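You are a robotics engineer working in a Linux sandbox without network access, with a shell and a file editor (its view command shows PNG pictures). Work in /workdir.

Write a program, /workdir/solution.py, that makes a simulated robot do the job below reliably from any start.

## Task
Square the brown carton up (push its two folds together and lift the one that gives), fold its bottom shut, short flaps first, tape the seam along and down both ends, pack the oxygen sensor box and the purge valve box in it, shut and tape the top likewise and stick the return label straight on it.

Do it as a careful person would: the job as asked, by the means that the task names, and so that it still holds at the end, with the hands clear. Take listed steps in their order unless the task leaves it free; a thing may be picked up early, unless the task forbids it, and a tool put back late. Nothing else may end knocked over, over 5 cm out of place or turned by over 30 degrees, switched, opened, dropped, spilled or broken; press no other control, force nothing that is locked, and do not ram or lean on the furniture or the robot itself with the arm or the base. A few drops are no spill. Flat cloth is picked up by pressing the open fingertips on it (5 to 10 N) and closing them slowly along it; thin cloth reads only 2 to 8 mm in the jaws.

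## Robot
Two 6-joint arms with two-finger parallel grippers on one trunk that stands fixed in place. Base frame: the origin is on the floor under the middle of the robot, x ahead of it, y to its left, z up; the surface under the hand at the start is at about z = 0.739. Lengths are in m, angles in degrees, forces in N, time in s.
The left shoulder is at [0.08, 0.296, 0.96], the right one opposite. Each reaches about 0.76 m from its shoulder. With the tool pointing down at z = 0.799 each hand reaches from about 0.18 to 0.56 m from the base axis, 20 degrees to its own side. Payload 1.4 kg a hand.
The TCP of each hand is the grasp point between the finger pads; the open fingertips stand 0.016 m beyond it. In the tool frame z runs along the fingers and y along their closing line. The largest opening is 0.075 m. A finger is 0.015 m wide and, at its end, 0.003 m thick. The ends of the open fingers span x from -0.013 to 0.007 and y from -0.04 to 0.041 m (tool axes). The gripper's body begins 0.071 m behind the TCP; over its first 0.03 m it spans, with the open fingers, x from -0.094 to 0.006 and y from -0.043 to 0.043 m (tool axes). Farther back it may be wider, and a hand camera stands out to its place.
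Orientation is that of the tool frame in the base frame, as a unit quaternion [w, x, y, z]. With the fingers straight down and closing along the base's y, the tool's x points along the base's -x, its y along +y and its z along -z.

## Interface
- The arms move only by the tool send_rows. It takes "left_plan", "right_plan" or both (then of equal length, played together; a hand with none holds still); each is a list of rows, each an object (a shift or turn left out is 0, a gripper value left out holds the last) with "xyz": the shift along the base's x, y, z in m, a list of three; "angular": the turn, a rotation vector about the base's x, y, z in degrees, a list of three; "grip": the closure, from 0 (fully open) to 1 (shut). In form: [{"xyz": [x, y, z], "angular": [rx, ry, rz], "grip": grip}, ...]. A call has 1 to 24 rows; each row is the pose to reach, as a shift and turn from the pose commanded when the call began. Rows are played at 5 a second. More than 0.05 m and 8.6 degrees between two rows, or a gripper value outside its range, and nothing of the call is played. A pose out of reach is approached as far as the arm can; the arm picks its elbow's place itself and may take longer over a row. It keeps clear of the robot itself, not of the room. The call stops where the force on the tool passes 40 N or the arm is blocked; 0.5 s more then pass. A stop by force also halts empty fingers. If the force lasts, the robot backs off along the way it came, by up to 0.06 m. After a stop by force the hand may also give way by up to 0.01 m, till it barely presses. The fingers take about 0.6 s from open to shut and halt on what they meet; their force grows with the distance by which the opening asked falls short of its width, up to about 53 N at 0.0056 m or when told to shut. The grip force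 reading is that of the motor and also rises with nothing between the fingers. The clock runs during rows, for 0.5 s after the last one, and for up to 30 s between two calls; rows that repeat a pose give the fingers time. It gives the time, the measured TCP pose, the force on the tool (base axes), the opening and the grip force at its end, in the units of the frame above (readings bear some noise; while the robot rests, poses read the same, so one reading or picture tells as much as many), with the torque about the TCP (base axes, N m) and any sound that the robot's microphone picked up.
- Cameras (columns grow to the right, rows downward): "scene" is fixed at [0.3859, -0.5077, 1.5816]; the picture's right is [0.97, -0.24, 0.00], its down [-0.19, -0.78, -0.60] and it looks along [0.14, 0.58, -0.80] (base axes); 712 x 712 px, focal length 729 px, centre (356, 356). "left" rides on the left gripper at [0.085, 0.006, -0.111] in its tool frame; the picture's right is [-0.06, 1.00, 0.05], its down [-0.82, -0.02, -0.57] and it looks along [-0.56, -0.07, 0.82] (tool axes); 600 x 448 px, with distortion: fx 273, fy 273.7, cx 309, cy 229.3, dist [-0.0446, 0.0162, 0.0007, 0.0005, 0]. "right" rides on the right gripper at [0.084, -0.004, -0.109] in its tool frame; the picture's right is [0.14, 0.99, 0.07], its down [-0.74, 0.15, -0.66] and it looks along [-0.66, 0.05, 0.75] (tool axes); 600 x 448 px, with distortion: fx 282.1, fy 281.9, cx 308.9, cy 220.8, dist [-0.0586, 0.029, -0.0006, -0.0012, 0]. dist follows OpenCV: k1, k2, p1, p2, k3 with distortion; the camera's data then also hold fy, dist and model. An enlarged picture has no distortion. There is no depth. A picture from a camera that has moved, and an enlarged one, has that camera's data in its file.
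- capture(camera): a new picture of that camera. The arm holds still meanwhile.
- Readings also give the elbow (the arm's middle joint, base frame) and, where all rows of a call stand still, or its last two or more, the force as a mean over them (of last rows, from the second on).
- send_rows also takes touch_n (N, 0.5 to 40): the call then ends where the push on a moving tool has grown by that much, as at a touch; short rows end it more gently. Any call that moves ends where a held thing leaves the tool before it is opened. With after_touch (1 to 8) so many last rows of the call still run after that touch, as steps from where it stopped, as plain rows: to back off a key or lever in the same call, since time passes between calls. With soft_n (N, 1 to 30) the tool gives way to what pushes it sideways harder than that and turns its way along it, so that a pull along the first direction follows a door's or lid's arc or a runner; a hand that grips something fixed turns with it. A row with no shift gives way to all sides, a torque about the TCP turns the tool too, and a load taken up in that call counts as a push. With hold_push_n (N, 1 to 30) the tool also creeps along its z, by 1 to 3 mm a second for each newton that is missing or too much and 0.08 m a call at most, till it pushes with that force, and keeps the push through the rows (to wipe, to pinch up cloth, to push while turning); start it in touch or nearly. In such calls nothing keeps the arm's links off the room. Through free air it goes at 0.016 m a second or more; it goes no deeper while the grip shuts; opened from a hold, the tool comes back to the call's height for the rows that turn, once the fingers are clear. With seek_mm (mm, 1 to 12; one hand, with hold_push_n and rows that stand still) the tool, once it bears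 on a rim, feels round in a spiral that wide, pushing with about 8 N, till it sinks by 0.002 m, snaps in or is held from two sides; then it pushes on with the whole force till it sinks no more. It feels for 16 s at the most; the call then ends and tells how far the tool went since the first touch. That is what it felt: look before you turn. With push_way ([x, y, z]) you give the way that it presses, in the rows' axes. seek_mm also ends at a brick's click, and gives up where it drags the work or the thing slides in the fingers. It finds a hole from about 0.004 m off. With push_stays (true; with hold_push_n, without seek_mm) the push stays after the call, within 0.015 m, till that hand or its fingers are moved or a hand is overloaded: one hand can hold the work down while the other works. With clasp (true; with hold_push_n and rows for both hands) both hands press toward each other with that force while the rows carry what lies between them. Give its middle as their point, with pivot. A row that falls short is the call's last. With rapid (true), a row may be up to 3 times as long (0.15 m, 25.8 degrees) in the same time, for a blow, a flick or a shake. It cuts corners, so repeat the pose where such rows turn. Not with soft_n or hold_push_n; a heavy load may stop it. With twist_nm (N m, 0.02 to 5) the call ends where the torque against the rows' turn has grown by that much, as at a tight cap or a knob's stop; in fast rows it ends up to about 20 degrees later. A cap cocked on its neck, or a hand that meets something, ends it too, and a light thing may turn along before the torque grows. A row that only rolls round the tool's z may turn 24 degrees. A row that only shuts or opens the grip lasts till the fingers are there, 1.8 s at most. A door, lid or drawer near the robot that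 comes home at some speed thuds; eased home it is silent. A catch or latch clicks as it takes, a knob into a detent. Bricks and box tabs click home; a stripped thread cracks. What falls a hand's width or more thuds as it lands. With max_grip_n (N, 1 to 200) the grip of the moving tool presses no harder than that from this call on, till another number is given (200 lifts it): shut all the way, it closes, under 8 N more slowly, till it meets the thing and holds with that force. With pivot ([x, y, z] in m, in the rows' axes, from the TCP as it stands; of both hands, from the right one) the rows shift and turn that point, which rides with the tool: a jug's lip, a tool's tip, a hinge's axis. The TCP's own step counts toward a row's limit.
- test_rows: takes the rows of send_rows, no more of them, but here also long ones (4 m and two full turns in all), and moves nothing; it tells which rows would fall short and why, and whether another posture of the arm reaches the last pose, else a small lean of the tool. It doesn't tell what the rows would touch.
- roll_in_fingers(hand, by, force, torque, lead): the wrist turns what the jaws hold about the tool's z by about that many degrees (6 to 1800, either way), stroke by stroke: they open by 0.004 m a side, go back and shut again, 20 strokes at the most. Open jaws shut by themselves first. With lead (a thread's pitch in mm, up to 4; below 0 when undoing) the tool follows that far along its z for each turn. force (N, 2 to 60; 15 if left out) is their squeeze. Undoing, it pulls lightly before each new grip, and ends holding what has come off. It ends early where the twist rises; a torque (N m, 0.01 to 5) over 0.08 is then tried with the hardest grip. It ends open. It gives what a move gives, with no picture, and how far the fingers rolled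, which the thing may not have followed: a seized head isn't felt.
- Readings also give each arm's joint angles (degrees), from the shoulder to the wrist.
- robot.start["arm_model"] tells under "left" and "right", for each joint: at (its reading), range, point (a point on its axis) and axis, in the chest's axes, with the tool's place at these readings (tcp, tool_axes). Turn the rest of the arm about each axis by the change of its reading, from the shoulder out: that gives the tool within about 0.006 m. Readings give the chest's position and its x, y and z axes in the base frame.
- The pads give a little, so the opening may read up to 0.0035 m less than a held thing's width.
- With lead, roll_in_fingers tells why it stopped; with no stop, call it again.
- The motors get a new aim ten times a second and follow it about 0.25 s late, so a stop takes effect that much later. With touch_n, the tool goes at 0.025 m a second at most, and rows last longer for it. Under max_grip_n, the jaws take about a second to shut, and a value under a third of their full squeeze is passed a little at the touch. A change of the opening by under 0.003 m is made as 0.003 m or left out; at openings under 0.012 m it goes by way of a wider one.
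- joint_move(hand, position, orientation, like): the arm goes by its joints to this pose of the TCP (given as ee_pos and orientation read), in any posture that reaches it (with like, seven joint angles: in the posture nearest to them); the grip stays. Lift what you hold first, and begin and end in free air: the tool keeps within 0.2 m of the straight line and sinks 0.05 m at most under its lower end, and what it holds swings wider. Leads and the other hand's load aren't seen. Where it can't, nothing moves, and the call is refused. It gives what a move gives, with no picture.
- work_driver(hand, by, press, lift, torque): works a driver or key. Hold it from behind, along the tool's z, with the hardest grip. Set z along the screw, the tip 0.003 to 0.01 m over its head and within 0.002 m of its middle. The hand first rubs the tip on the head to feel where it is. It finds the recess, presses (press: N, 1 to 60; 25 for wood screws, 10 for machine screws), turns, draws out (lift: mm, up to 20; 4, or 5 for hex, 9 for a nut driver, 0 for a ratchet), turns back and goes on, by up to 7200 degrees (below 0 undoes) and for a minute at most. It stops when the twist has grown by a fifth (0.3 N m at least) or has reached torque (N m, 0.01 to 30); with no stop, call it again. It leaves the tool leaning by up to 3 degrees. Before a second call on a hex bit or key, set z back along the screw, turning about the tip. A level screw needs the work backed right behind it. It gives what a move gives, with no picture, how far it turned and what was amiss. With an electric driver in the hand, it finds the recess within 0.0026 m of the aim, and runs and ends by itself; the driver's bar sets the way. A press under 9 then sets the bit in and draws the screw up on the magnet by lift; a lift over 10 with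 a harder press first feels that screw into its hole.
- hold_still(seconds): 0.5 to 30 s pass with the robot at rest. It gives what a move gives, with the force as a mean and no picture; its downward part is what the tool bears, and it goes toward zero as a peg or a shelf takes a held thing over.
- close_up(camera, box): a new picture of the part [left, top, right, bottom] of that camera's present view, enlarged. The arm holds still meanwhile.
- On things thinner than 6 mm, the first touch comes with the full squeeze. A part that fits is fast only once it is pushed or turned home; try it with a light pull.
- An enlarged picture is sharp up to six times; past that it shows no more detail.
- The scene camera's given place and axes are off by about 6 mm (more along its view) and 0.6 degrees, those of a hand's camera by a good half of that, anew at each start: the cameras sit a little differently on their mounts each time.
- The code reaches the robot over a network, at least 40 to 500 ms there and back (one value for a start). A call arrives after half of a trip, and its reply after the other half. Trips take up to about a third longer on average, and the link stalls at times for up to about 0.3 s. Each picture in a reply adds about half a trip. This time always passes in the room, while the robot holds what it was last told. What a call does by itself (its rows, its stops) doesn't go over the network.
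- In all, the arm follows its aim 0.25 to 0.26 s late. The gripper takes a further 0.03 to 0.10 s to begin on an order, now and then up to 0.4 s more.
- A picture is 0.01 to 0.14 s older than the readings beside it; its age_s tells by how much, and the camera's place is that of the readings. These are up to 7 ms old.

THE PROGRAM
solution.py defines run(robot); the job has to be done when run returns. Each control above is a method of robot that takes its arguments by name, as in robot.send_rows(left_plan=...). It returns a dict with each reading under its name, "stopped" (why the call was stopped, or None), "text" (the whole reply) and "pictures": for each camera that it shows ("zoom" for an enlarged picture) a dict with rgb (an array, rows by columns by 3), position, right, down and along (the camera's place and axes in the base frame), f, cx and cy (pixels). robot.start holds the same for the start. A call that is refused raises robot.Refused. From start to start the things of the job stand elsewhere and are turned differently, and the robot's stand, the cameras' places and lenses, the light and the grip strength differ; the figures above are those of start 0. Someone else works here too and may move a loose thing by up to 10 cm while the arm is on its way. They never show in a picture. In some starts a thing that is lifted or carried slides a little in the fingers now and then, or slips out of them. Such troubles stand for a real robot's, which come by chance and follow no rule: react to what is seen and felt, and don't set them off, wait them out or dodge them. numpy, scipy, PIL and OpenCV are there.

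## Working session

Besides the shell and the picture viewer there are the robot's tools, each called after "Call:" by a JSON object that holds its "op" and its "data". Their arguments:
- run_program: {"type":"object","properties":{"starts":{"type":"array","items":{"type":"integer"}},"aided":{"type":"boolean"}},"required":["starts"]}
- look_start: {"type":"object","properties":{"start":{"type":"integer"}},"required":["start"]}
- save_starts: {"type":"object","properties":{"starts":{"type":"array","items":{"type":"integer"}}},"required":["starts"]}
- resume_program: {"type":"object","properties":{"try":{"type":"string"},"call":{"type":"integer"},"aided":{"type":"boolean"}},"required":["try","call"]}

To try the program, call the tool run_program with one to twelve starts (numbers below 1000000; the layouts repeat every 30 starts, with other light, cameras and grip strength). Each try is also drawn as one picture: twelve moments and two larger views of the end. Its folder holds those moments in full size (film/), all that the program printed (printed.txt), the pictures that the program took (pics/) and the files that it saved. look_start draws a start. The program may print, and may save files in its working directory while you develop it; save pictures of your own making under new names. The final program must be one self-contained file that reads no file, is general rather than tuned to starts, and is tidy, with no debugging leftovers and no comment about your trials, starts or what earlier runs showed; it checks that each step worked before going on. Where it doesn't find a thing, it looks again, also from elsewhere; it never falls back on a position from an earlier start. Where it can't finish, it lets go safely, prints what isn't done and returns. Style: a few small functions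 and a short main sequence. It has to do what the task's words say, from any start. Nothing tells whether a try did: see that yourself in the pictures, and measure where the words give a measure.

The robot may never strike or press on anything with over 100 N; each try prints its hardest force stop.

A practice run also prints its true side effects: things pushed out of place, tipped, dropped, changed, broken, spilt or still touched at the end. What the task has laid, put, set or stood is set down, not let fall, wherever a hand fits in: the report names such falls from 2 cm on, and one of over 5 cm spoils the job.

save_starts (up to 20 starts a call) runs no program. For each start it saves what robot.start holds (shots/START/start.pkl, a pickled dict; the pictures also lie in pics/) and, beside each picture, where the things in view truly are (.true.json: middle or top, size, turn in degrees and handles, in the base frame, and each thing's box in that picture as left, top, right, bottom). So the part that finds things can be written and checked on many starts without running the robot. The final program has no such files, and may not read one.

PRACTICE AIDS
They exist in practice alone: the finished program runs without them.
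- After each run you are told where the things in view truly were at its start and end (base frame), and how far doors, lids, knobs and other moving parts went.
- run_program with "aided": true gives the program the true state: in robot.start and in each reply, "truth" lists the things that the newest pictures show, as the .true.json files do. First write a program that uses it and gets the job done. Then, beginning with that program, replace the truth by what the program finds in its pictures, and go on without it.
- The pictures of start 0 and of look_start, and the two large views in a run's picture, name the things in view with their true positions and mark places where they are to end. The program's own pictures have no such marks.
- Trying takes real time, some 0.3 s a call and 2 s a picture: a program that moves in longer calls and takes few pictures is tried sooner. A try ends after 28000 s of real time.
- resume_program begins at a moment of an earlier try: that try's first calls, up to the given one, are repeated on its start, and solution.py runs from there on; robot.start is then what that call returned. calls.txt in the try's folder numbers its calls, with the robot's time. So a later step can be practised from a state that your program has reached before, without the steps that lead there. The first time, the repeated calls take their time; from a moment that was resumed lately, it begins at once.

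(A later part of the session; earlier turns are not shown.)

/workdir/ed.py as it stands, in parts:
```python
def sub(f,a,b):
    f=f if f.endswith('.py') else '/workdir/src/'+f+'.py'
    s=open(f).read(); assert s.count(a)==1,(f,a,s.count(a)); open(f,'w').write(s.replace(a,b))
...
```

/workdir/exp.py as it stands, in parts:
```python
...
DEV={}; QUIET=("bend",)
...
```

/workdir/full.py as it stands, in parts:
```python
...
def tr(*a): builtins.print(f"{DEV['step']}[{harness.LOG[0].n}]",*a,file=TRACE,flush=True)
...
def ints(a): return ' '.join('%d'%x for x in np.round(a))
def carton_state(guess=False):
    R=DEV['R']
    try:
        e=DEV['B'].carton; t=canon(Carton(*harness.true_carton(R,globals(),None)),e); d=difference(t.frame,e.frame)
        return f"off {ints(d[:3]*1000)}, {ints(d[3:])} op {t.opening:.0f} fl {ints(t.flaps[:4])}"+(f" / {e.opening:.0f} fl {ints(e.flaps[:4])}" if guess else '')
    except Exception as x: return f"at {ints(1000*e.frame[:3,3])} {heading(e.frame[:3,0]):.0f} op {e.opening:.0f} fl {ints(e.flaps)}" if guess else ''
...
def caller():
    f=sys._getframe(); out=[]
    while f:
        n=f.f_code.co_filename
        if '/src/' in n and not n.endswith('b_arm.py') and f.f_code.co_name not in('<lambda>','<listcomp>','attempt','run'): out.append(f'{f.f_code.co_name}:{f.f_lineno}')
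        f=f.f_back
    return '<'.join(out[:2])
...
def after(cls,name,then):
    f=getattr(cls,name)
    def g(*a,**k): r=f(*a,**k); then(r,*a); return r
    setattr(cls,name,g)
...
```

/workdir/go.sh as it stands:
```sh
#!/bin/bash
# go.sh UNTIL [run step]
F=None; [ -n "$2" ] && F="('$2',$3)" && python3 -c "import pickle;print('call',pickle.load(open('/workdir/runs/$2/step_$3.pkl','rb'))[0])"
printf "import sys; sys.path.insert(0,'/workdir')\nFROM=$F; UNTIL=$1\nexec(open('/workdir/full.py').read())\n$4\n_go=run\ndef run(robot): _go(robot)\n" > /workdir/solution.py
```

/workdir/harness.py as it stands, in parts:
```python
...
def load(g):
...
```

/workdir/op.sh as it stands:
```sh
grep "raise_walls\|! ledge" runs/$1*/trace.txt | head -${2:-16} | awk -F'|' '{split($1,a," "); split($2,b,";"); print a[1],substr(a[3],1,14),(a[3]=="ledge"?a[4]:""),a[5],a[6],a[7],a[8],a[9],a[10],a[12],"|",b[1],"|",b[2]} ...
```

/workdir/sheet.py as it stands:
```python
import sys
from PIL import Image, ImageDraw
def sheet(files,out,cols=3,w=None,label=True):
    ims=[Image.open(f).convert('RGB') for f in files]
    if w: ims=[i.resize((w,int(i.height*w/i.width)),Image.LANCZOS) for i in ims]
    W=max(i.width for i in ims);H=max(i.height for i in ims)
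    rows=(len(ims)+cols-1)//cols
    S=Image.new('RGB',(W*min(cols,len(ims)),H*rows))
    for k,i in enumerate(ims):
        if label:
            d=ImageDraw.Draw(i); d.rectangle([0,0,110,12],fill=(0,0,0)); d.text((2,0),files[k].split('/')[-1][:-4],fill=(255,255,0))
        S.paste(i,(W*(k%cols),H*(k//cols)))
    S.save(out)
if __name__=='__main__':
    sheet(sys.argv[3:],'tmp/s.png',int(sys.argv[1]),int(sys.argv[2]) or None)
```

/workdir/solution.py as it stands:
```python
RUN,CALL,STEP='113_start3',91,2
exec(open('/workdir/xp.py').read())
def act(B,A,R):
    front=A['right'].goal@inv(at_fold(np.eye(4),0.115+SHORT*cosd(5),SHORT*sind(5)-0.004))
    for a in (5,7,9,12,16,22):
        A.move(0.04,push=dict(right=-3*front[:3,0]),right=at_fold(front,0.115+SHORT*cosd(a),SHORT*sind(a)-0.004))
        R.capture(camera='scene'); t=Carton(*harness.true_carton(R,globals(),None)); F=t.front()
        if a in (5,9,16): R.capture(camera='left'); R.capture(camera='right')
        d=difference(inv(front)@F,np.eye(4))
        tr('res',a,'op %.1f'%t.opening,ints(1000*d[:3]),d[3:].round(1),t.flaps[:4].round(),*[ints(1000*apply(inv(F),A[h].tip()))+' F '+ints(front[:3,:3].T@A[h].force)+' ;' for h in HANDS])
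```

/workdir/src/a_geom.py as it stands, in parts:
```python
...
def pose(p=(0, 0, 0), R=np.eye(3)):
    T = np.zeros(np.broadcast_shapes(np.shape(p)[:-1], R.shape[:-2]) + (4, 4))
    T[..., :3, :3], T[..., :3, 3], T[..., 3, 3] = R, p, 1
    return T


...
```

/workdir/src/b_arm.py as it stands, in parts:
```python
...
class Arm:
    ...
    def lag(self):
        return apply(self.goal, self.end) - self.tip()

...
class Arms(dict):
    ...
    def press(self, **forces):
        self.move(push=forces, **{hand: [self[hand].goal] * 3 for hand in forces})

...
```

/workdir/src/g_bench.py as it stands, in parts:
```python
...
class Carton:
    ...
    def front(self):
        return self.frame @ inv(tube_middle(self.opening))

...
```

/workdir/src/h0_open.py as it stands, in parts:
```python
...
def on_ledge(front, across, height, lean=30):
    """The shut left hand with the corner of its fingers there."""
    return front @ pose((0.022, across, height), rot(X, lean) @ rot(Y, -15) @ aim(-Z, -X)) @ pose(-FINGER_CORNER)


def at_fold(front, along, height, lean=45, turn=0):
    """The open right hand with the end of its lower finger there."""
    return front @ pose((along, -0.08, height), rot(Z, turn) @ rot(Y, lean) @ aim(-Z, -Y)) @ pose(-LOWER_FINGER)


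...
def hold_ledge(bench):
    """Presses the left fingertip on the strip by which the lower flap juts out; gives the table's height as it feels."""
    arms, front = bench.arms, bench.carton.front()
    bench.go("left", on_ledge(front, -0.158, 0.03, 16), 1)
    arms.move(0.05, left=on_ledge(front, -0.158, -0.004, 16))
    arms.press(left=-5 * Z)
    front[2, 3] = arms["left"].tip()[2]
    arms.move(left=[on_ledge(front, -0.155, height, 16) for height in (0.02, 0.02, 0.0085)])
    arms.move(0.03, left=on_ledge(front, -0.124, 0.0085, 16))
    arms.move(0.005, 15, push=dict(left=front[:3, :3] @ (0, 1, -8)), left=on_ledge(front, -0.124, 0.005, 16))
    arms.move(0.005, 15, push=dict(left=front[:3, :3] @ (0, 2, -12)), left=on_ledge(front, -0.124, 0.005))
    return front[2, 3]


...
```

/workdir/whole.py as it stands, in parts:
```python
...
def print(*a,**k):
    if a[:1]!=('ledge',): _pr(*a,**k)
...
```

```bash
cd /workdir && cat src/g_bench.py && cat full.py
```

```text
# ------------------------------------------------- what is known of the work

NAMES = dict(green="purge valve box", blue="oxygen sensor box", gun="tape gun", label="return label")
SIDES = ((-0.4, 0, 1), (0.4, 0.3, 1), (-1, -0.3, 0.8))


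class Carton:
    def __init__(self, frame, opening=2.0, flaps=np.zeros(8)):
        self.frame, self.opening, self.flaps = frame, opening, np.array(flaps, float)

    def blocks(self):
        return carton_blocks(self.frame, self.opening, self.flaps)

    def moved(self, frame):
        return Carton(frame, self.opening, self.flaps)

    def reversed(self):
        """The same carton with its other end as the one to work on."""
        return Carton(self.frame @ turned(X, 180), 180 - self.opening, self.flaps[[6, 5, 4, 7, 2, 1, 0, 3]])

    def tipped(self, angle, about=np.zeros(3)):
        return self.moved(self.frame @ pose(about, rot(X, angle)) @ pose(-about)).at_height(self.lowest())

    def tumbled(self):
        """The carton on each of the three other sides that it may roll onto."""
        return [self.tipped(angle) for angle in (90, 180, 270)]

    def front(self):
        return self.frame @ inv(tube_middle(self.opening))

    def opened(self, opening):
        """The lying carton with its walls raised to that angle."""
        return Carton(self.front() @ tube_middle(opening), opening, self.flaps)

    def face(self):
        """The middle of the working end when it is shut: x along the seam, z outwards."""
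        return self.frame @ turned(X, 90) @ pose((DEEP + BOARD) / 2 * Z)

    def folded(self, sides, angle):
        carton = self.moved(self.frame)
        carton.flaps[:4][list(sides)] = angle
        return carton

    def stands(self):
        """Whether the working end is on top."""
        return self.frame[2, 1] < -0.9

    def is_shut(self):
        return min(self.flaps[[FRONT, BACK]]) > 78

    def hinge(self, side, angle):
        return self.frame @ flap_frame(wall_frames(self.opening), -1, side, angle)

    def on_flap(self, side, angle, radius, off=0.0):
        """A point over the outside of a flap at the working end."""
        return apply(self.hinge(side, angle), (0, -radius, -BOARD / 2 - off))

    def balance(self):
        """Its centre of mass, in its own frame."""
        blocks = carton_blocks(np.eye(4), self.opening, self.flaps)
        return np.average([T[:3, 3] for T, _ in blocks], axis=0, weights=[half.prod() for _, half in blocks])

    def bulk(self):
        """One block around all of it, in its own frame."""
        points = dots(carton_blocks(np.eye(4), self.opening, self.flaps))
        return pose((points.min(0) + points.max(0)) / 2), np.ptp(points, axis=0) / 2

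    def lowest(self):
        return min(T[2, 3] - abs(T[2, :3]) @ half for T, half in self.blocks())

    def at_height(self, z):
        return self.moved(shifted(self.frame, (z - self.lowest()) * Z))


def match_carton(views, guess):
    """Fits the carton from a guess on: the share that fits and the carton."""
    def shaped(x):
        walls = Carton(nudged(guess.frame, x), guess.opening + x[4], guess.flaps).at_height(guess.lowest() + x[2])
        return Carton(walls.frame, walls.opening, guess.flaps + x[5:])

    flat, shut = guess.opening < 10, np.repeat(np.all(guess.flaps.reshape(2, 4) == 90, 1), 4)
    spread = np.r_[0.03, 0.03, 0.002, 10, 0.1 if flat or shut.any() else 10, np.where(shut | flat, 0.1, 3)]
    x, share = fit_shape(views, lambda x: shaped(x).blocks(), np.zeros(13), spread, "brown", (24, 16, 10, 6, 4, 3))
    x[2], x[5:] = 0, np.where(abs(x[5:]) < 6, 0, x[5:])
    return share, shaped(x)


def read_flaps(views, carton):
    """Tries the flaps of the working end at all angles and keeps those at which their edges show best."""
    def support(side, angle):
        blocks = carton.folded([side], angle).blocks()
        edges = [find_edges(view, blocks, "brown", 3) for view in views]
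        return np.sum(1 / (1 + (edge_misses(views, edges, blocks) / 2) ** 2)) - 0.35 * sum(len(edge[0]) for edge in edges) \
            - min(8, abs(angle - carton.flaps[side]))

    for side in (FRONT, BACK, LEFT, RIGHT):
        if side == LEFT and carton.is_shut():
            break
        carton = carton.folded([side], max([carton.flaps[side], *range(0, 125, 4)], key=lambda angle: support(side, angle)))
    return carton


class Bench:
    """The table with the things on it, and the arms' ways between them."""

    def __init__(self, arms, front, edges):
        self.arms, self.level, self.edges = arms, front[2, 3], edges
        self.carton, self.things, self.homes, self.loads = Carton(front @ tube_middle(2)), {}, {}, {}

    def blocks(self, carton=None, without=()):
        table = (pose((0.75, -0.2, self.level - 0.05)), vec(0.55, 1, 0.05))
        gone = [*without, *(name for name, _ in self.loads.values())]
        return [table] + [block for name, block in self.things.items() if name not in gone] + (carton or self.carton).blocks()

    def inside(self, points):
        """How far points are from the table's nearest edge."""
        return np.min([apply(inv(edge), points)[..., 0] for edge in self.edges], 0)

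    def balls(self, hand, *poses):
        """The arm with what it holds, where it is or at all of these poses."""
        arm = self.arms[hand]
        middles, radii = arm_balls(hand, solve_joints(hand, np.array(poses or [arm.goal]))[0], arm.width, arm.held)
        return middles.reshape(-1, 3), np.tile(radii, len(middles))

    def go(self, hand, T, closure=None):
        arm = self.arms[hand]
        if solve_joints(hand, T)[1] < -8:
            raise Failed(f"the {hand} hand does not reach that far")
        way = plan_way(hand, arm.goal, T, self.blocks(), self.balls(OTHER[hand]), arm.width, arm.held)
        self.arms.move(0.22, 40, None if closure is None else {hand: closure}, **{hand: way})
        self.arms.settle(hand)
        if length(arm.lag()) > 0.03:
            raise Failed(f"something is in the way of the {hand} hand")

    def withdraw(self, *hands):
        """Lifts hands off what they press on and takes them out of the way."""
        for hand in hands:
            if self.arms[hand].push.any():
                self.arms.move(**{hand: self.arms[hand].goal})
                self.arms.move(**{hand: shifted(self.arms[hand].goal, 0.04 * Z)})
            self.go(hand, tool_pose(hand, vec(20 * SIDE[hand], -10, 100, 70, 0, 0)))

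    def turn_to(self, hand, point, side, distance):
        """Aims the hand's camera at a point, from that side of it as far as the arm can."""
        mount, (middles, radii) = self.arms[hand].mount, self.balls(OTHER[hand])
        blocks, other = [(T, half + 0.02) for T, half in self.blocks()], (middles, radii + 0.03)

        def cost(q):
            T = tool_pose(hand, q)
            sight = point - (T @ mount)[:, :3, 3]
            return risk(hand, T, blocks, other, 0.0, self.arms[hand].held, 0) + 30 * (length(sight) - distance) ** 2 \
                + 8 * (1 - np.sum((T @ mount)[:, :3, :3] @ unit((0, -0.3, 1)) * unit(sight), 1)) + (1 + unit(sight) @ unit(side))

        self.go(hand, tool_pose(hand, search(cost, (-80, -40, 30, -60, -75, -105), (80, 70, 150, 80, 75, 105))))

    def look(self, hand, point, side, distance=0.36):
        self.turn_to(hand, point, side, distance)
        return View(self.arms, hand)

    def find(self, name, hand, views, radius=0.2):
        """Finds a thing in the views, around where it was; else the hand looks for it from other sides."""
        frame, half = self.things[name]
        sectors = range(0, 360, 60) if name == "gun" else (-60, 0, 60)
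        for side in [None] * bool(views) + list(SIDES):
            views = views + [self.look(hand, frame[:3, 3], side)] if side else views
            matches = [match_thing(views, name, frame, half)]
            fallen = [(shifted(frame, (self.level + size[2] - frame[2, 3]) * Z), size) for size in (half, half[[0, 2, 1]])]
            for near, size in [(frame, half)] + fallen * (name in BOXES):
                if best_of(matches)[0] < 0.6:
                    roughs = locate(views, *looks_of(name, size), near, radius, sectors)[:3]
                    matches += [match_thing(views, name, rough, size) for rough in roughs]
            if best_of(matches)[0] > 0.52:
                self.things[name] = best_of(matches)[1:]
                return
        raise Failed(f"the {NAMES[name]} is not to be seen")

    def see_carton(self, *others):
        """Looks how the carton lies: as it is thought to, or in one of the other ways. A surprise gets more looks."""
        views, guesses = [], [self.carton, *others]
        for side in SIDES:
            for hand in HANDS:
                self.turn_to(hand, self.carton.frame[:3, 3], vec(*side) + 0.5 * SIDE[hand] * Y, 0.4)
            views += [View(self.arms, hand) for hand in HANDS]
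            matches = [match_carton(views, self.carton)]
            for guess in guesses if matches[0][0] < 0.65 else []:
                roughs = [guess.frame] + locate(views, "brown", [guess.bulk()], guess.frame, 0.25, (-60, 0, 60))
                matches += [match_carton(views, guess.moved(rough)) for rough in roughs]
            carton = match_carton(views, best_of(matches)[1])[1]
            share, carton = match_carton(views, read_flaps(views, carton) if carton.stands() else carton)
            if share > 0.5 and (side == SIDES[-1] or abs(carton.flaps - self.carton.flaps).max() < 15):
                self.carton = carton
                return
        raise Failed("the carton is not to be seen")

    def reach_for(self, name, hand, plan, height, closure):
        """Brings the hand down on a thing, and follows if that has been moved meanwhile; gives the grasp."""
        for _ in range(4):
            grasp = plan()
            self.go(hand, shifted(self.things[name][0] @ grasp, height * Z), closure)
            self.find(name, hand, [View(self.arms, hand)])
            pick = self.things[name][0] @ grasp
            if close_to(self.arms[hand].goal, shifted(pick, height * Z), 0.012, 6):
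                self.arms.move(0.08, **{hand: [shifted(pick, 0.8 * height * Z), pick]})
                return grasp
        raise Failed(f"the {NAMES[name]} is out of reach")

    def take(self, name, hand, grasp, width, force):
        self.loads[hand] = name, grasp
        if abs(self.arms.grip(hand, 1, max_grip_n=force) - width) > 0.3 * width:
            self.release(hand, self.things[name][0], 0.075)
            raise Failed(f"the hand did not get hold of the {NAMES[name]}")

    def release(self, hand, place, width):
        name = self.loads.pop(hand)[0]
        self.things[name] = place, self.things[name][1]
        self.arms[hand].carry()
        self.arms.move(**{hand: self.arms[hand].goal})
        self.arms.grip(hand, 1 - width / 0.075, max_grip_n=200)
# development wrapper for whole runs; exec'd by solution.py after FROM, UNTIL are set
import harness,dev,time,pickle,traceback,builtins,glob,shutil
harness.load(globals()); _NAMES=NAMES; exec(open('/workdir/exp.py').read()); TRUE=NAMES; NAMES=_NAMES
TRACE=open('trace.txt','a'); DEV['step']=0
def tr(*a): builtins.print(f"{DEV['step']}[{harness.LOG[0].n}]",*a,file=TRACE,flush=True)
def print(*a):
    tr('!',*a)
    if str(a[0]).startswith(('Trouble','Stopped')): builtins.print(f"{DEV['step']}[{harness.LOG[0].n}]",' '.join(map(str,a))[:70])
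harness.print=lambda *a:tr('!',*a)
exec(open('/workdir/costs.py').read())
def ints(a): return ' '.join('%d'%x for x in np.round(a))
def carton_state(guess=False):
    R=DEV['R']
    try:
        e=DEV['B'].carton; t=canon(Carton(*harness.true_carton(R,globals(),None)),e); d=difference(t.frame,e.frame)
        return f"off {ints(d[:3]*1000)}, {ints(d[3:])} op {t.opening:.0f} fl {ints(t.flaps[:4])}"+(f" / {e.opening:.0f} fl {ints(e.flaps[:4])}" if guess else '')
    except Exception as x: return f"at {ints(1000*e.frame[:3,3])} {heading(e.frame[:3,0]):.0f} op {e.opening:.0f} fl {ints(e.flaps)}" if guess else ''
def thing_off(k,frame):
    R=DEV['R']; t=R.truth and R.fresh.get(TRUE[k])
    if not t: return ''
    d=inv(frame)@R.mem['W']@pose(t['centre'],rot(Z,t['yaw']+90*(k=='label'))); return f"{k} off {ints(1000*d[:3,3])}, {wrap(heading(d[:3,0]),180):.0f} tilt {t['tilt']}"
def caller():
    f=sys._getframe(); out=[]
    while f:
        n=f.f_code.co_filename
        if '/src/' in n and not n.endswith('b_arm.py') and f.f_code.co_name not in('<lambda>','<listcomp>','attempt','run'): out.append(f'{f.f_code.co_name}:{f.f_lineno}')
        f=f.f_back
    return '<'.join(out[:2])
def each_call(name,r):
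    if 'B' not in DEV or name in('capture','close_up'): return
    B=DEV['B']; A=B.arms
    tr('.',caller(),carton_state(),'|',' ; '.join(ints(1000*(a.tip()-apply(a.goal,a.end)))+' F '+ints(a.force) for h in HANDS for a in [noted(A[h],r)]),
       *[thing_off(k,noted(A[h],r).at()@inv(g)) for h,(k,g) in B.loads.items()],r.get('heard',''))
def noted(a,r): b=Arm.__new__(Arm); b.__dict__.update(a.__dict__); b.note(r); return b
def after(cls,name,then):
    f=getattr(cls,name)
    def g(*a,**k): r=f(*a,**k); then(r,*a); return r
    setattr(cls,name,g)
def begun(r,B,*a):
    R=DEV['R']; DEV['B']=B; dev.saveviews(sys._getframe(2).f_locals['views'],R.truth)
    if R.truth:
        c=R.truth['brown carton']; R.mem['C']=C=B.carton.front(); R.mem['W']=C@inv(pose([*c['centre'][:2],c['foot_top_z'][0]],rot(Z,harness.true_yaw(R))))
        tr('calibrated',(1000*(C[:3,3]-[*c['centre'][:2],c['foot_top_z'][0]])).round(),turn_of(R.mem['W'][:3,:3]).round(1))
after(Bench,'__init__',begun)
after(Bench,'find',lambda r,B,k,*a:tr('found',k,'%.2f'%DEV['share'],thing_off(k,B.things[k][0])))
after(Bench,'see_carton',lambda r,B,*a:tr('seen %.2f'%DEV['share'],carton_state(True)))
after(View,'__init__',lambda r,s,*a:'B' in DEV and pickle.dump(({k:x for k,x in s.__dict__.items() if k not in('tones','maps')},plain(DEV['B']),DEV['R'].truth and DEV['R'].fresh),open(f"view_{DEV['R'].n}.pkl",'wb')))
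def shares(f):
    def g(*a,**k):
        r=f(*a,**k); n=DEV['R'].n,f,isinstance(a[1],str) and a[1]; DEV['share']=max(r[0],DEV['share']) if DEV.get('at')==n else r[0]; DEV['at']=n; return r
    return g
match_thing,match_carton=shares(match_thing),shares(match_carton)
def plain(B): return {k:(v.__dict__ if k in('carton','spots') else v) for k,v in B.__dict__.items() if k!='arms'}
def revive(d,A):
    B=Bench.__new__(Bench); B.__dict__.update(d); B.arms=A; B.carton=Carton(**d['carton']); B.spots=Spots.__new__(Spots); B.spots.__dict__.update(d.get('spots',{})); return B
_run,_attempt=run,attempt
def attempt(B,step):
    k=DEV['step']=DEV.get('next',FROM[1] if FROM else 0); DEV['next']=k+1
    pickle.dump((DEV['R'].n,plain(B),{h:a.__dict__ for h,a in B.arms.items()}),open(f'step_{k}.pkl','wb')); tr('STEP',ALL[k][0])
    _attempt(B,step)
    pickle.dump((DEV['R'].n,plain(B),{h:a.__dict__ for h,a in B.arms.items()}),open(f'step_{k+1}.pkl','wb'))
ALL=STEPS; STEPS=ALL[FROM[1] if FROM else 0:UNTIL]
def run(robot):
    global survey,Arms
    t0=time.time(); shutil.copytree('/workdir/src','src',dirs_exist_ok=True)
    if FROM:
        n,d,arms=pickle.load(open(f'/workdir/runs/{FROM[0]}/step_{FROM[1]}.pkl','rb')); R,A=harness.begin(robot,globals(),FROM[0],n)
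        for h in A: A[h].__dict__.update(arms[h]); A[h].note(R.start)
        B=DEV['B']=revive(d,A); survey=lambda arms:B
    else: R,A=harness.begin(robot,globals())
    DEV['R']=R; Arms=lambda robot:A; R.hook=each_call
    try:
        if FROM and 'prepare' in globals(): prepare(B)
        _run(R)
    except Exception: tr('!',traceback.format_exc()); builtins.print(traceback.format_exc()[-300:])
    builtins.print('calls',R.n,'%.0f s real'%(time.time()-t0))
```

```bash
cd /workdir && ls runs/114*/pics && grep -v '^2\[[0-9]*\] \. ' runs/114*/trace.txt | tail -12; python3 sheet.py 3 520 $(ls runs/114*/pics/*.png | grep -v scene | tail -4) $(ls runs/114*/pics/*scene.png | tail -2)
```

```text
122_scene.json
122_scene.png
123_left.json
123_left.png
124_right.json
124_right.png
126_scene.json
126_scene.png
128_scene.json
128_scene.png
129_left.json
129_left.png
130_right.json
130_right.png
132_scene.json
132_scene.png
134_scene.json
134_scene.png
135_left.json
135_left.png
136_right.json
136_right.png
138_scene.json
138_scene.png
2[95] res 5 op 4.5 2 2 1 [-0.   0.1 -0.5] [-0.  0.  0.  0.] 17 -127 4 F 1 1 11 ; 281 -81 7 F 4 1 -3 ;
2[97] res 7 op 6.8 2 2 1 [ 0.   0.  -0.4] [-0.  0.  0.  0.] 17 -127 4 F 1 1 9 ; 281 -82 14 F 5 2 -3 ;
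2[101] res 9 op 8.8 2 2 1 [ 0.   0.  -0.4] [-0.  0.  0.  0.] 17 -126 4 F 1 2 9 ; 280 -81 20 F 5 1 -2 ;
2[103] res 12 op 11.6 2 2 1 [-0.   0.  -0.4] [-0.  1.  0.  0.] 17 -127 4 F 2 1 10 ; 279 -81 28 F 4 1 -3 ;
2[107] res 16 op 15.3 2 2 1 [-0.1 -0.  -0.3] [-0.  1.  0.  0.] 17 -127 3 F 1 1 10 ; 277 -82 39 F 4 1 -4 ;
2[109] res 22 op 17.2 -1 2 18 [6.6 0.  0.8] [-0.  1.  0.  0.] 17 -128 2 F 1 1 8 ; 275 -82 44 F 4 1 -5 ;
```

View /workdir/tmp/s.png

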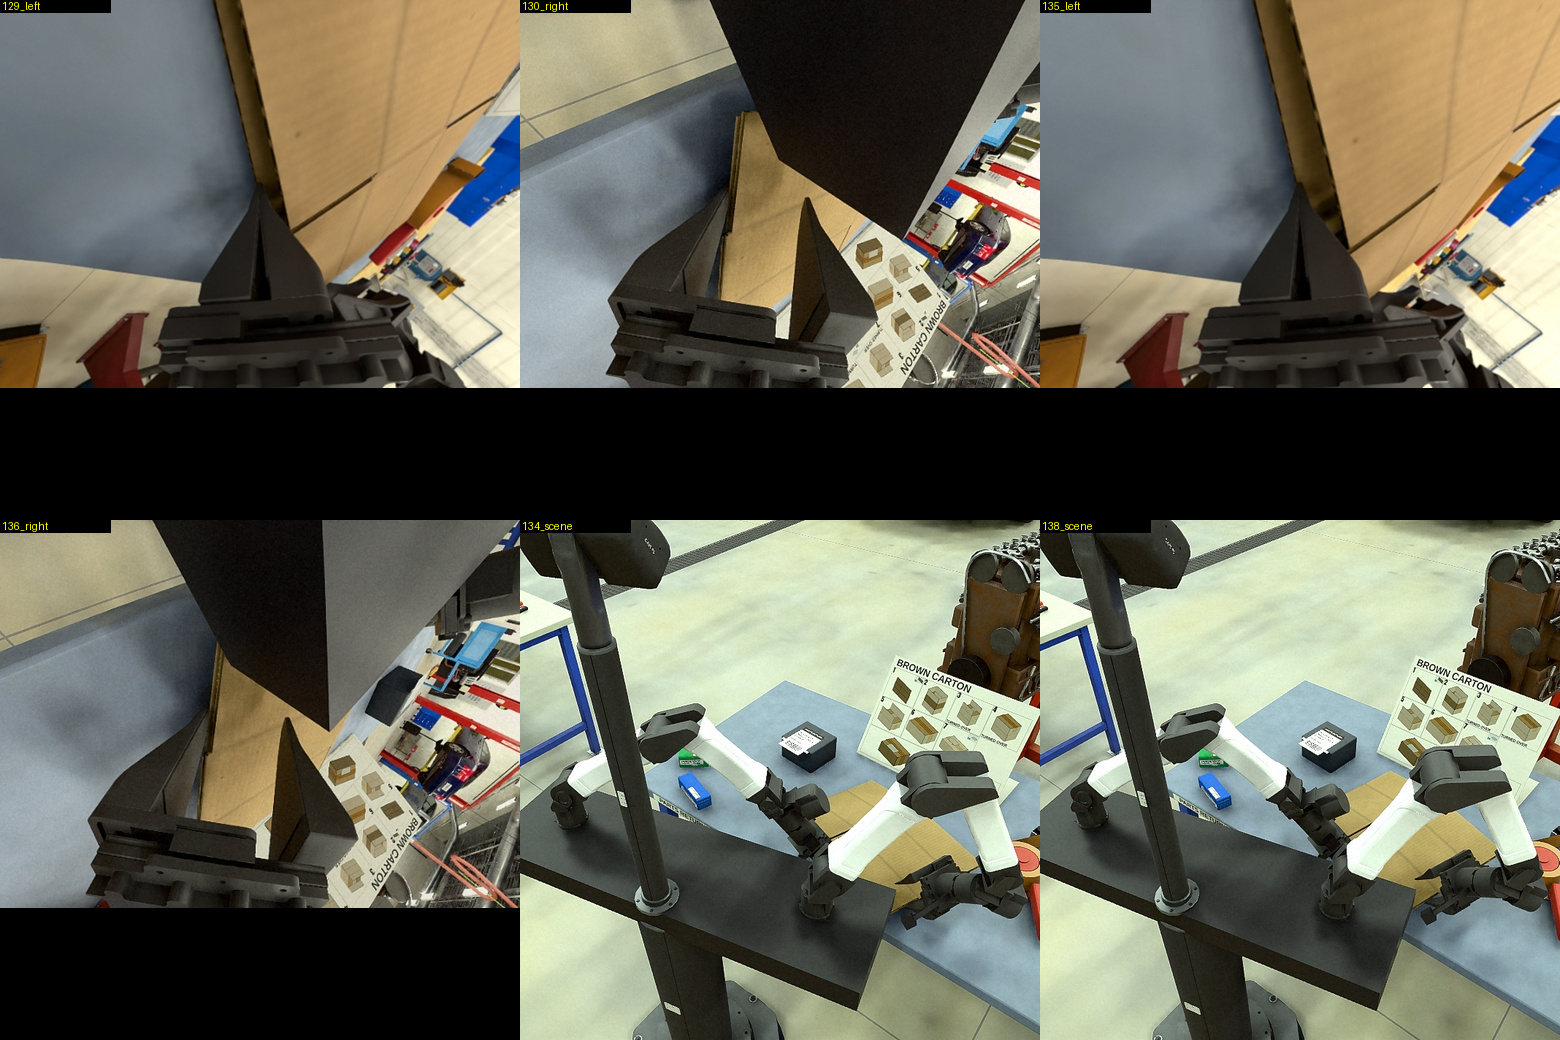

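```bash
cd /workdir && for s in 0 1 2 6 12; do echo start $s; ./op.sh 109_start$s/ 7 | tail -5 | cut -c1-120; done; ./op.sh 113_start3 8 | cut -c1-120
```

```text
start 0
start 1
start 2
start 6
start 12
2[82] hold_ledge:55<  -4 -2 1, 0 0 0 2 |  1 0 5 F 1 -2 4  |  0 2 0 F 1 0 -2 
2[83] hold_ledge:56<  -4 -2 1, 0 0 0 2 |  1 0 5 F 1 -1 9  |  0 2 0 F 0 0 -1 
2[84] hold_ledge:58<  -4 -2 1, 0 0 0 2 |  0 0 -2 F -1 0 2  |  0 2 0 F 1 0 -1 
2[85] hold_ledge:59<  -2 -4 1, 0 0 -1 2 |  -2 2 -1 F -4 8 1  |  0 2 0 F 0 0 -1 
2[86] hold_ledge:60<  -2 -4 1, 0 0 -1 2 |  -2 3 -2 F -3 4 10  |  0 2 0 F 1 0 -1 
2[87] hold_ledge:61<  -2 -4 1, 0 0 -1 2 |  1 3 -1 F -1 0 10  |  0 2 0 F 0 0 0 
2[88] go:132<raise_w  -2 -4 1, 0 0 -1 2 |  1 3 -1 F 0 -1 10  |  -2 3 0 F 0 2 2 
2[89] raise_walls:73  -2 -4 1, 0 0 -1 2 |  1 3 -1 F 0 -2 9  |  -2 0 -1 F -2 -4 7 grep: runs/109_start0/*/trace.txt: No such file or directory
grep: runs/109_start1/*/trace.txt: No such file or directory
grep: runs/109_start2/*/trace.txt: No such file or directory
grep: runs/109_start6/*/trace.txt: No such file or directory
grep: runs/109_start12/*/trace.txt: No such file or directory
```

```bash
cd /workdir && for s in 0 1 2 6 12; do echo start $s; grep "raise_walls" runs/109_start$s/trace.txt | tail -7 | head -5 | awk -F'|' '{split($1,a," "); print a[1],substr(a[3],1,14),$2}'; done; python3 - <<'E'
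import pickle,numpy as np
for s in (0,1,2,3,6,12):
    n,d,a=pickle.load(open(f'/workdir/runs/109_start{s}/step_2.pkl','rb')); F=d['spots']['flat']; print(s,F[:3,3].round(3),round(np.degrees(np.arctan2(F[1,0],F[0,0]))))
E
```

```text
start 0
2[77] raise_walls:78  -1 5 -1 F 0 0 10 ; 1 1 -1 F 1 -3 -2 
2[78] raise_walls:78  -1 5 -1 F 0 -1 8 ; 2 1 -2 F 2 -4 -3 
2[79] raise_walls:80  1 6 -2 F 1 -2 9 ; 0 -4 11 F 0 -5 6 
2[80] raise_walls:81  1 6 -2 F 0 0 9 ; 0 -4 11 F -1 -5 6 
2[81] raise_walls:82  0 6 -2 F -1 -1 9 ; 1 0 -1 F 3 -2 0 
start 1
2[89] raise_walls:78  -1 3 -1 F 0 -2 11 ; 0 2 -3 F -1 -2 -1 
2[90] raise_walls:78  -1 3 -1 F -2 -2 11 ; 0 1 -2 F 1 -3 -1 
2[91] raise_walls:80  0 4 -1 F -1 -1 9 ; 0 -7 8 F -1 -5 7 
2[92] raise_walls:81  0 4 -1 F -1 -1 9 ; 0 -6 8 F -1 -5 7 
2[93] raise_walls:82  0 4 -2 F -1 -1 11 ; 1 0 1 F -2 3 -1 
start 2
2[93] raise_walls:78  1 5 -2 F -1 -1 10 ; 1 -1 -4 F 1 -5 -2 
2[94] raise_walls:78  1 5 -2 F -1 -2 10 ; 3 1 -2 F 1 -4 -2 
2[95] raise_walls:80  2 6 -2 F 1 -2 9 ; -1 -6 9 F -2 -6 7 
2[96] raise_walls:81  2 7 -2 F 0 -1 10 ; -1 -6 9 F -2 -6 7 
2[97] raise_walls:82  2 6 -2 F -2 -1 10 ; 0 1 0 F -2 2 1 
start 6
2[141] raise_walls:78  0 5 -1 F -1 0 11 ; 0 2 -2 F 2 -5 -3 
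2[142] raise_walls:78  0 5 -1 F 0 -1 10 ; 0 2 -1 F 0 -4 -1 
2[143] raise_walls:80  1 6 -1 F 0 -1 10 ; 1 -4 11 F -4 -7 9 
2[144] raise_walls:81  1 6 -1 F 2 0 8 ; 1 -4 11 F -2 -4 7 
2[145] raise_walls:82  1 6 -1 F 0 0 10 ; 0 0 1 F -1 2 0 
start 12
2[73] raise_walls:78  -1 4 -1 F -1 -1 9 ; -1 2 -2 F 0 -4 -1 
2[74] raise_walls:78  0 5 -1 F -2 -2 10 ; -1 2 -2 F 2 -4 -3 
2[75] raise_walls:80  0 6 -2 F 0 0 9 ; 0 -3 10 F -3 -5 7 
2[76] raise_walls:81  0 6 -2 F 0 1 10 ; 0 -3 10 F -2 -4 6 
2[77] raise_walls:82  0 5 -2 F -1 0 10 ; -3 1 0 F 1 2 0 
0 [ 0.416 -0.233  0.741] -110
1 [ 0.389 -0.289  0.737] -109
2 [ 0.41  -0.276  0.734] -114
3 [ 0.367 -0.342  0.742] -126
6 [ 0.399 -0.282  0.739] -116
12 [ 0.409 -0.232  0.75 ] -110
```

```bash
cd /workdir && cat src/g2_room.py; cat ed.py | head -20
```

```text
# ------------------------------------------- looking round and making room

LOOKOUTS = (((-25, 32, 68, 81, 9, 42), (25, 20, 94, 79, 12, 54)),
            ((-45, -22, 131, 25, -18, 99), (13, 8, 53, 80, -35, 106)),
            ((-48, -2, 92, 79, -46, 78), (-36, -2, 134, 29, -52, 51)),
            ((22, -14, 95, 79, 4, 73), (-44, 22, 112, 42, -54, 33)),
            ((-31, 31, 82, 81, -26, -7), (17, 28, 75, 80, -3, -43)),
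            ((3, 8, 133, 11, 51, -89), (20, -12, 72, 80, 50, -101)),
            ((0, 15, 54, 77, 54, -105), (54, -12, 120, 42, 53, -77)),
            ((-25, 0, 100, 80, 0, -10), (-15, 0, 100, 80, 0, 10)))


def survey(arms):
    """Looks at the table from many sides, which also shows the arms' errors, and finds the things on it."""
    views = []
    for postures in LOOKOUTS:
        arms.swing(dict(left=1, right=1), **{hand: tool_pose(hand, vec(*q)) for hand, q in zip(HANDS, postures)})
        views += [View(arms, hand) for hand in HANDS]
    calibration, flat = Calibration(arms, views), [(tube_middle(0), vec((LONG + SHORT) / 2, DEEP / 2 + FLAP, BOARD))]
    front = calibration.level_on(locate(views, "brown", flat, pose((0.45, -0.15, 0.74), rot(Z, -90)), 0.4, (-50, 0, 50))[0])
    balance_colours(arms, views, front)
    bench = Bench(arms, front, table_edges(views, front[2, 3]))
    foot = locate(views, "pale", [(pose(0.03 * X), vec(0.03, 0.215, 0))], pose((0.75, -0.15, bench.level)), 0.33, (-30, 30))[0]
    bench.things["leaflet"] = foot @ turned(Y, -60) @ pose((0.15, 0, -0.02)), vec(0.15, 0.22, 0.02)
    for name, half, hand, height in (("green", BOXES["green"], "left", 0), ("blue", BOXES["blue"], "left", 0),
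                                     ("label", LABEL, "left", 2 * FEEDER[2]), ("gun", GUN, "right", 0)):
        bench.things[name] = pose((0.5, 0.35 * SIDE[hand] - 0.2, bench.level + height + half[2])), half
        bench.find(name, hand, views, 0.4)
    bench.things["feeder"] = bench.things["label"][0] @ pose((0.026, 0, -FEEDER[2])), FEEDER
    bench.spots = Spots(bench)
    return bench


def choose_spot(bench, cartons, wish, slack, inset, awkward=lambda frames: 0):
    """Where the carton, in all these shapes, has room and is that far in on the table. `wish` tells where the arms
    work best: distance and bearing from the left arm's foot, and a turn; `slack` how much each of them may differ."""
    points = dots([block for carton in cartons for block in carton.blocks()])
    fixtures = [bench.things[name] for name in ("leaflet", "feeder", "label")]

    def placed(x):
        distance, bearing, turn = np.moveaxis(wish + x * slack, -1, 0)
        return pose(arm_foot("left") * (1, 1, 0) + vec(distance * cosd(bearing), distance * sind(bearing), bench.level), rot(Z, bearing + turn))

    def cost(x):
        room = gaps(spread_out(placed(x), points), 0, fixtures).min(-1)
        lacks = np.maximum(0, [0.035 - room, inset - bench.inside(placed(x)[:, :3, 3])])
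        return np.sum(x ** 2, 1) + np.sum((lacks / 0.015) ** 4, 0) + 5 * awkward(placed(x))

    x = search(cost, (-4, -4, -4), (4, 4, 4), 100)
    return placed(x) @ cartons[0].frame


class Spots:
    """Where the carton is to be for each part of the job, and the room that it takes there."""

    def __init__(self, bench):
        flat = Carton(tube_middle(2))
        tube = Carton(turned(X, -90), 90).at_height(0)
        lying, upright = (Carton(turned(X, tilt), 90, np.repeat((0, 90), 4)).at_height(0) for tilt in (0, -90))
        self.flat = choose_spot(bench, [flat, flat.opened(136)], vec(0.59, -50, -60), vec(0.07, 10, 12), 0.14, opening_risk)
        self.bottom_up = choose_spot(bench, [tube], vec(0.545, -48, -4.5), vec(0.02, 4, 2), 0.1)
        self.lying = choose_spot(bench, [lying], vec(0.56, -44, -46), vec(0.025, 5, 10), 0.1)
        self.packing = choose_spot(bench, [upright], vec(0.48, -45, -18), vec(0.01, 4, 5), 0.09)
        self.top_up = choose_spot(bench, [upright], vec(0.52, -48, -7.5), vec(0.025, 4, 2), 0.09)
        self.room = flat.moved(self.flat).opened(136).blocks() + [(self.flat @ pose((0.26, -0.03, 0)), vec(0.06, 0.1, 0.1))] + [
            (frame @ carton.bulk()[0], carton.bulk()[1]) for carton, frame in
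            ((flat, bench.carton.frame), (flat, self.flat), (tube, self.bottom_up), (lying, self.lying), (upright, self.packing), (upright, self.top_up))]


def crowding(bench, name, frame, margin, others=True):
    """0 where a thing is well on the table and that far from the carton's room and from the other things."""
    blocks = bench.spots.room + [block for other, block in bench.things.items() if others and other != name]
    points = dots([(np.eye(4), bench.things[name][1])])
    balls = GUN_BALLS if name == "gun" else np.c_[points, np.zeros(len(points))]
    room = gaps(spread_out(frame, balls[:, :3]), balls[:, 3], blocks).min(-1)
    return np.sum((np.maximum(0, [margin - room, 0.07 - bench.inside(frame[..., :3, 3])]) / 0.02) ** 2, 0)


def free_place(bench, name, margin, low, high, awkward):
    """A place for a thing between two bounds for x, y and heading: free, handy and not far from where it is."""
    frame, half = bench.things[name]

    def placed(x):
        return pose(vec(x[..., 0], x[..., 1], bench.level + half[2]), rot(Z, x[..., 2]))

    x = search(lambda x: crowding(bench, name, placed(x), margin) + awkward(placed(x)) + length(x[:, :2] - frame[:2, 3]), low, high)
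    return placed(x)
def sub(f,a,b):
    f=f if f.endswith('.py') else '/workdir/src/'+f+'.py'
    s=open(f).read(); assert s.count(a)==1,(f,a,s.count(a)); open(f,'w').write(s.replace(a,b))
def put(f,name,new):
    """replaces a top-level function or class, or a method (name with 4 blanks before it)"""
    import re
    f='/workdir/src/'+f+'.py'; s=open(f).read(); ind=name[:len(name)-len(name.lstrip())]
    m=re.search(r'^%s(def|class) %s\b.*?(?=\n\n+ {0,%d}[^\s]|\Z)'%(ind,name.strip(),len(ind)),s,re.S|re.M); assert m,name
    open(f,'w').write((s[:m.start()]+new.strip('\n')+s[m.end():]).rstrip('\n')+'\n')
```

```bash
cd /workdir && python3 - <<'E'
from ed import *
sub('h0_open','pose((along, -0.08, height)','pose((along, -0.11, height)')
sub('h0_open','pose((0.022, across, height)','pose((0.03, across, height)')
sub('h0_open','''    return front[2, 3]
''','''    arms.press(left=front[:3, :3] @ (0, 2, -20))
    return front[2, 3]
''')
sub('/workdir/full.py','def plain(B)','''def peek(*names):
    def f(r,A,*a):
        c=caller()
        if c.startswith(names): DEV['R'].capture(camera='scene'); tr('peek',c,carton_state(),*[ints(1000*-A[h].lag())+' F '+ints(A[h].force)+' ;' for h in HANDS])
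    after(Arms,'play',f)
def plain(B)''')
E
./go.sh 3 109_start3 2 "def prepare(B): B.spots=Spots(B); tr('flat',B.spots.flat[:3,3].round(3),heading(B.spots.flat[:3,0])); peek('raise_walls')"
```

```text
call 45
```

Call:
{"op": "resume_program", "data": {"try": "109_start3", "call": 45, "aided": true}}

```text
start 3: the program ran to its end; ended at 87 s after 0 calls; force stops 0; side effects: none; picture: runs/115_start3/film.png
truly, at the start (base frame, m): brown carton middle [0.403, -0.101, 0.739], turned -103.0 degrees; oxygen sensor box middle [0.353, 0.163, 0.755], turned -123.0 degrees; brown carton inside top [0.359, -0.091, 0.826], turned -103.0 degrees; purge valve box middle [0.474, 0.072, 0.758], turned -15.0 degrees; return label middle [0.609, -0.046, 0.812], turned -111.0 degrees; brown carton back bottom flap middle [0.274, -0.246, 0.749], turned to 0.0 degrees (shut 90.0, open 0.0); brown carton back wall middle [0.365, -0.266, 0.749], turned to 178.0 degrees (shut 90.0, open 0.0); brown carton front bottom flap middle [0.311, -0.08, 0.739], turned to 0.0 degrees (shut 90.0, open 0.0); brown carton left bottom flap middle [0.323, -0.046, 0.746], turned to 0.0 degrees (shut 90.0, open 0.0); brown carton right wall middle [0.357, -0.301, 0.742], turned to 2.0 degrees (shut 90.0, open 0.0); brown carton left wall middle [0.41, -0.066, 0.746], turned to 2.0 degrees (shut 90.0, open 0.0); brown carton back top flap middle [0.457, -0.287, 0.749], turned to 0.0 degrees (shut 90.0, open 0.0); brown carton front top flap middle [0.494, -0.121, 0.739], turned to 0.0 degrees (shut 90.0, open 0.0); brown carton left top flap middle [0.498, -0.086, 0.746], turned to 0.0 degrees (shut 90.0, open 0.0)
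truly, at the end (base frame, m): brown carton middle [0.403, -0.101, 0.739], turned -103.0 degrees; oxygen sensor box middle [0.353, 0.163, 0.755], turned -123.0 degrees; brown carton inside top [0.359, -0.091, 0.826], turned -103.0 degrees; purge valve box middle [0.479, 0.24, 0.758], turned -64.0 degrees; return label middle [0.609, -0.046, 0.812], turned -111.0 degrees; red tape gun middle [0.387, -0.686, 0.766], turned 13.0 degrees; brown carton left wall middle [0.41, -0.066, 0.746], turned to 2.0 degrees (shut 90.0, open 0.0); brown carton left bottom flap middle [0.323, -0.046, 0.746], turned to 0.0 degrees (shut 90.0, open 0.0); brown carton left top flap middle [0.498, -0.086, 0.746], turned to 0.0 degrees (shut 90.0, open 0.0); label feeder middle [0.634, -0.056, 0.775], turned -111.0 degrees; brown carton front bottom flap middle [0.311, -0.08, 0.739], turned to 0.0 degrees (shut 90.0, open 0.0); brown carton front top flap middle [0.494, -0.121, 0.739], turned to 0.0 degrees (shut 90.0, open 0.0); brown carton right top flap middle [0.445, -0.32, 0.742], turned to -0.0 degrees (shut 90.0, open 0.0); brown carton right wall middle [0.357, -0.301, 0.742], turned to 2.0 degrees (shut 90.0, open 0.0)
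truly, parts that move: brown carton back bottom flap turns from 90 (shut) to 0 (open) degrees: 0 at the start, 0 to 0 on the way, 0 at the end; brown carton back wall turns from 90 (shut) to 0 (open) degrees: 178 at the start, 178 to 178 on the way, 178 at the end; brown carton front bottom flap turns from 90 (shut) to 0 (open) degrees: 0 at the start, 0 to 0 on the way, 0 at the end; brown carton left bottom flap turns from 90 (shut) to 0 (open) degrees: 0 at the start, 0 to 0 on the way, 0 at the end; brown carton right wall turns from 90 (shut) to 0 (open) degrees: 2 at the start, 2 to 2 on the way, 2 at the end; brown carton left wall turns from 90 (shut) to 0 (open) degrees: 2 at the start, 2 to 2 on the way, 2 at the end; brown carton back top flap turns from 90 (shut) to 0 (open) degrees: 0 at the start, 0 to 0 on the way, 0 at the end; brown carton front top flap turns from 90 (shut) to 0 (open) degrees: 0 at the start, 0 to 0 on the way, 0 at the end
(B.spots.flat[:3,0])); peek('raise_walls')
                                                                                                          ~~~~^^^^^^^^^^^^^^^
  File "<string>", line 57, in peek
  File "<string>", line 36, in after
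AttributeError: 'function' object has no attribute 'play'

calls 45 0 s real
```

```bash
cd /workdir && sed -i "s/    after(Arms,'play',f)/    after(type(DEV['B'].arms),'play',f)/" full.py && grep flat runs/115*/trace.txt | head -1
```

```text
0[45] flat [ 0.377 -0.346  0.742] -123.37608603299714
```

Call:
{"op": "resume_program", "data": {"try": "109_start3", "call": 45, "aided": true}}

```text
start 3: the program ran to its end; ended at 267 s after 70 calls; force stops 0; side effects: none; picture: runs/116_start3/film.png
truly, at the start (base frame, m): brown carton middle [0.403, -0.101, 0.739], turned -103.0 degrees; oxygen sensor box middle [0.353, 0.163, 0.755], turned -123.0 degrees; brown carton inside top [0.359, -0.091, 0.826], turned -103.0 degrees; purge valve box middle [0.474, 0.072, 0.758], turned -15.0 degrees; return label middle [0.609, -0.046, 0.812], turned -111.0 degrees; brown carton back bottom flap middle [0.274, -0.246, 0.749], turned to 0.0 degrees (shut 90.0, open 0.0); brown carton back wall middle [0.365, -0.266, 0.749], turned to 178.0 degrees (shut 90.0, open 0.0); brown carton front bottom flap middle [0.311, -0.08, 0.739], turned to 0.0 degrees (shut 90.0, open 0.0); brown carton left bottom flap middle [0.323, -0.046, 0.746], turned to 0.0 degrees (shut 90.0, open 0.0); brown carton right wall middle [0.357, -0.301, 0.742], turned to 2.0 degrees (shut 90.0, open 0.0); brown carton left wall middle [0.41, -0.066, 0.746], turned to 2.0 degrees (shut 90.0, open 0.0); brown carton back top flap middle [0.457, -0.287, 0.749], turned to 0.0 degrees (shut 90.0, open 0.0); brown carton front top flap middle [0.494, -0.121, 0.739], turned to 0.0 degrees (shut 90.0, open 0.0); brown carton left top flap middle [0.498, -0.086, 0.746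], turned to 0.0 degrees (shut 90.0, open 0.0)
truly, at the end (base frame, m): brown carton middle [0.428, -0.277, 0.739], turned -123.0 degrees; oxygen sensor box middle [0.353, 0.163, 0.755], turned -123.0 degrees; purge valve box middle [0.479, 0.24, 0.758], turned -64.0 degrees; return label middle [0.609, -0.046, 0.812], turned -111.0 degrees; brown carton back wall middle [0.432, -0.271, 0.913], turned to 87.4 degrees (shut 90.0, open 0.0); brown carton back bottom flap middle [0.354, -0.219, 0.913], turned to -0.3 degrees (shut 90.0, open 0.0); brown carton right wall middle [0.363, -0.376, 0.826], turned to 92.6 degrees (shut 90.0, open 0.0); brown carton right bottom flap middle [0.289, -0.325, 0.826], turned to 1.5 degrees (shut 90.0, open 0.0); brown carton back top flap middle [0.511, -0.322, 0.913], turned to 0.0 degrees (shut 90.0, open 0.0); brown carton right top flap middle [0.438, -0.425, 0.826], turned to -0.0 degrees (shut 90.0, open 0.0); brown carton front bottom flap middle [0.35, -0.226, 0.739], turned to -0.0 degrees (shut 90.0, open 0.0); brown carton left wall middle [0.497, -0.172, 0.826], turned to 92.6 degrees (shut 90.0, open 0.0); brown carton left bottom flap middle [0.422, -0.123, 0.826], turned to 0.1 degrees (shut 90.0, open 0.0); brown carton front top flap middle [0.506, -0.329, 0.739], turned to 0.4 degrees (shut 90.0, open 0.0); brown carton left top flap middle [0.572, -0.222, 0.826], turned to 0.0 degrees (shut 90.0, open 0.0); red tape gun middle [0.387, -0.686, 0.766], turned 13.0 degrees
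truly, parts that move: brown carton back bottom flap turns from 90 (shut) to 0 (open) degrees: 0 at the start, -0.3 to 0 on the way, -0.3 at the end; brown carton back wall turns from 90 (shut) to 0 (open) degrees: 178 at the start, 45 to 178 on the way, 87.4 at the end; brown carton front bottom flap turns from 90 (shut) to 0 (open) degrees: 0 at the start, -0.9 to 0 on the way, -0 at the end; brown carton left bottom flap turns from 90 (shut) to 0 (open) degrees: 0 at the start, 0 to 0.1 on the way, 0.1 at the end; brown carton right wall turns from 90 (shut) to 0 (open) degrees: 2 at the start, 2 to 135 on the way, 92.6 at the end; brown carton left wall turns from 90 (shut) to 0 (open) degrees: 2 at the start, 2 to 135 on the way, 92.6 at the end; brown carton back top flap turns from 90 (shut) to 0 (open) degrees: 0 at the start, 0 to 0 on the way, 0 at the end; brown carton front top flap turns from 90 (shut) to 0 (open) degrees: 0 at the start, 0 to 0.4 on the way, 0.4 at the end
calls 115 151 s real
```

```bash
cd /workdir && grep -v '^[0-9]*\[[0-9]*\] \. ' runs/116*/trace.txt | head -24 | cut -c1-170
```

```text
0[45] cost choose_spot [ 1.29 -0.77 -0.48] 3.14
0[45] flat [ 0.377 -0.346  0.742] -123.37608603299714
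2[45] STEP squaring the carton up
2[50] seen 0.82 off -1 1 0, 0 0 1 op 2 fl 0 0 0 0 / 2 fl 0 0 0 0
2[66] seen 0.79 off -2 1 1, 0 0 1 op 2 fl 0 0 0 0 / 2 fl 0 0 0 0
2[80] seen 0.87 off -1 -1 1, 0 0 0 op 2 fl 0 0 0 0 / 2 fl 0 0 0 0
2[93] peek raise_walls:74<square_up:97 off 1 -2 1, 0 0 0 op 2 fl 0 0 0 0 0 4 -2 F -1 0 19 ; 0 -3 -1 F -1 -2 6 ;
2[95] peek raise_walls:75<square_up:97 off 1 -2 1, 0 0 0 op 2 fl 0 0 0 0 0 4 -2 F -2 1 19 ; -1 3 -1 F -2 -2 0 ;
2[95] ! ledge 2.7
2[97] peek raise_walls:80<square_up:97 off 1 -2 5, 0 0 0 op 5 fl 0 0 0 0 0 4 -2 F -1 0 20 ; -1 3 -1 F -1 -5 -3 ;
2[97] ! ledge 2.9
2[99] peek raise_walls:80<square_up:97 off 15 19 58, 0 0 0 op 45 fl -1 3 0 0 0 4 -2 F -2 1 20 ; 0 3 -1 F -1 -4 -2 ;
2[101] peek raise_walls:82<square_up:97 off 81 119 58, 0 0 0 op 135 fl -1 3 0 0 0 5 -2 F -1 1 19 ; -8 -7 10 F -6 -9 8 ;
2[104] peek raise_walls:84<square_up:97 off 50 73 83, 0 0 0 op 93 fl 0 2 0 0 0 5 -3 F -2 1 20 ; -1 1 0 F -1 4 1 ;
2[106] peek raise_walls:88<square_up:97 off 3 2 1, 0 0 0 op 93 fl 0 2 0 0 1 1 -1 F 0 0 -1 ; -1 1 1 F -2 2 0 ;
2[108] peek raise_walls:89<square_up:97 off 3 2 1, 0 0 0 op 93 fl 0 2 0 0 1 -1 2 F 2 -6 -2 ; -1 -1 -1 F 0 1 0 ;
2[112] seen 0.75 off -2 0 1, 0 0 0 op 93 fl 0 2 0 0 / 93 fl 8 0 0 0
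2[112] ! Done: squaring the carton up
```

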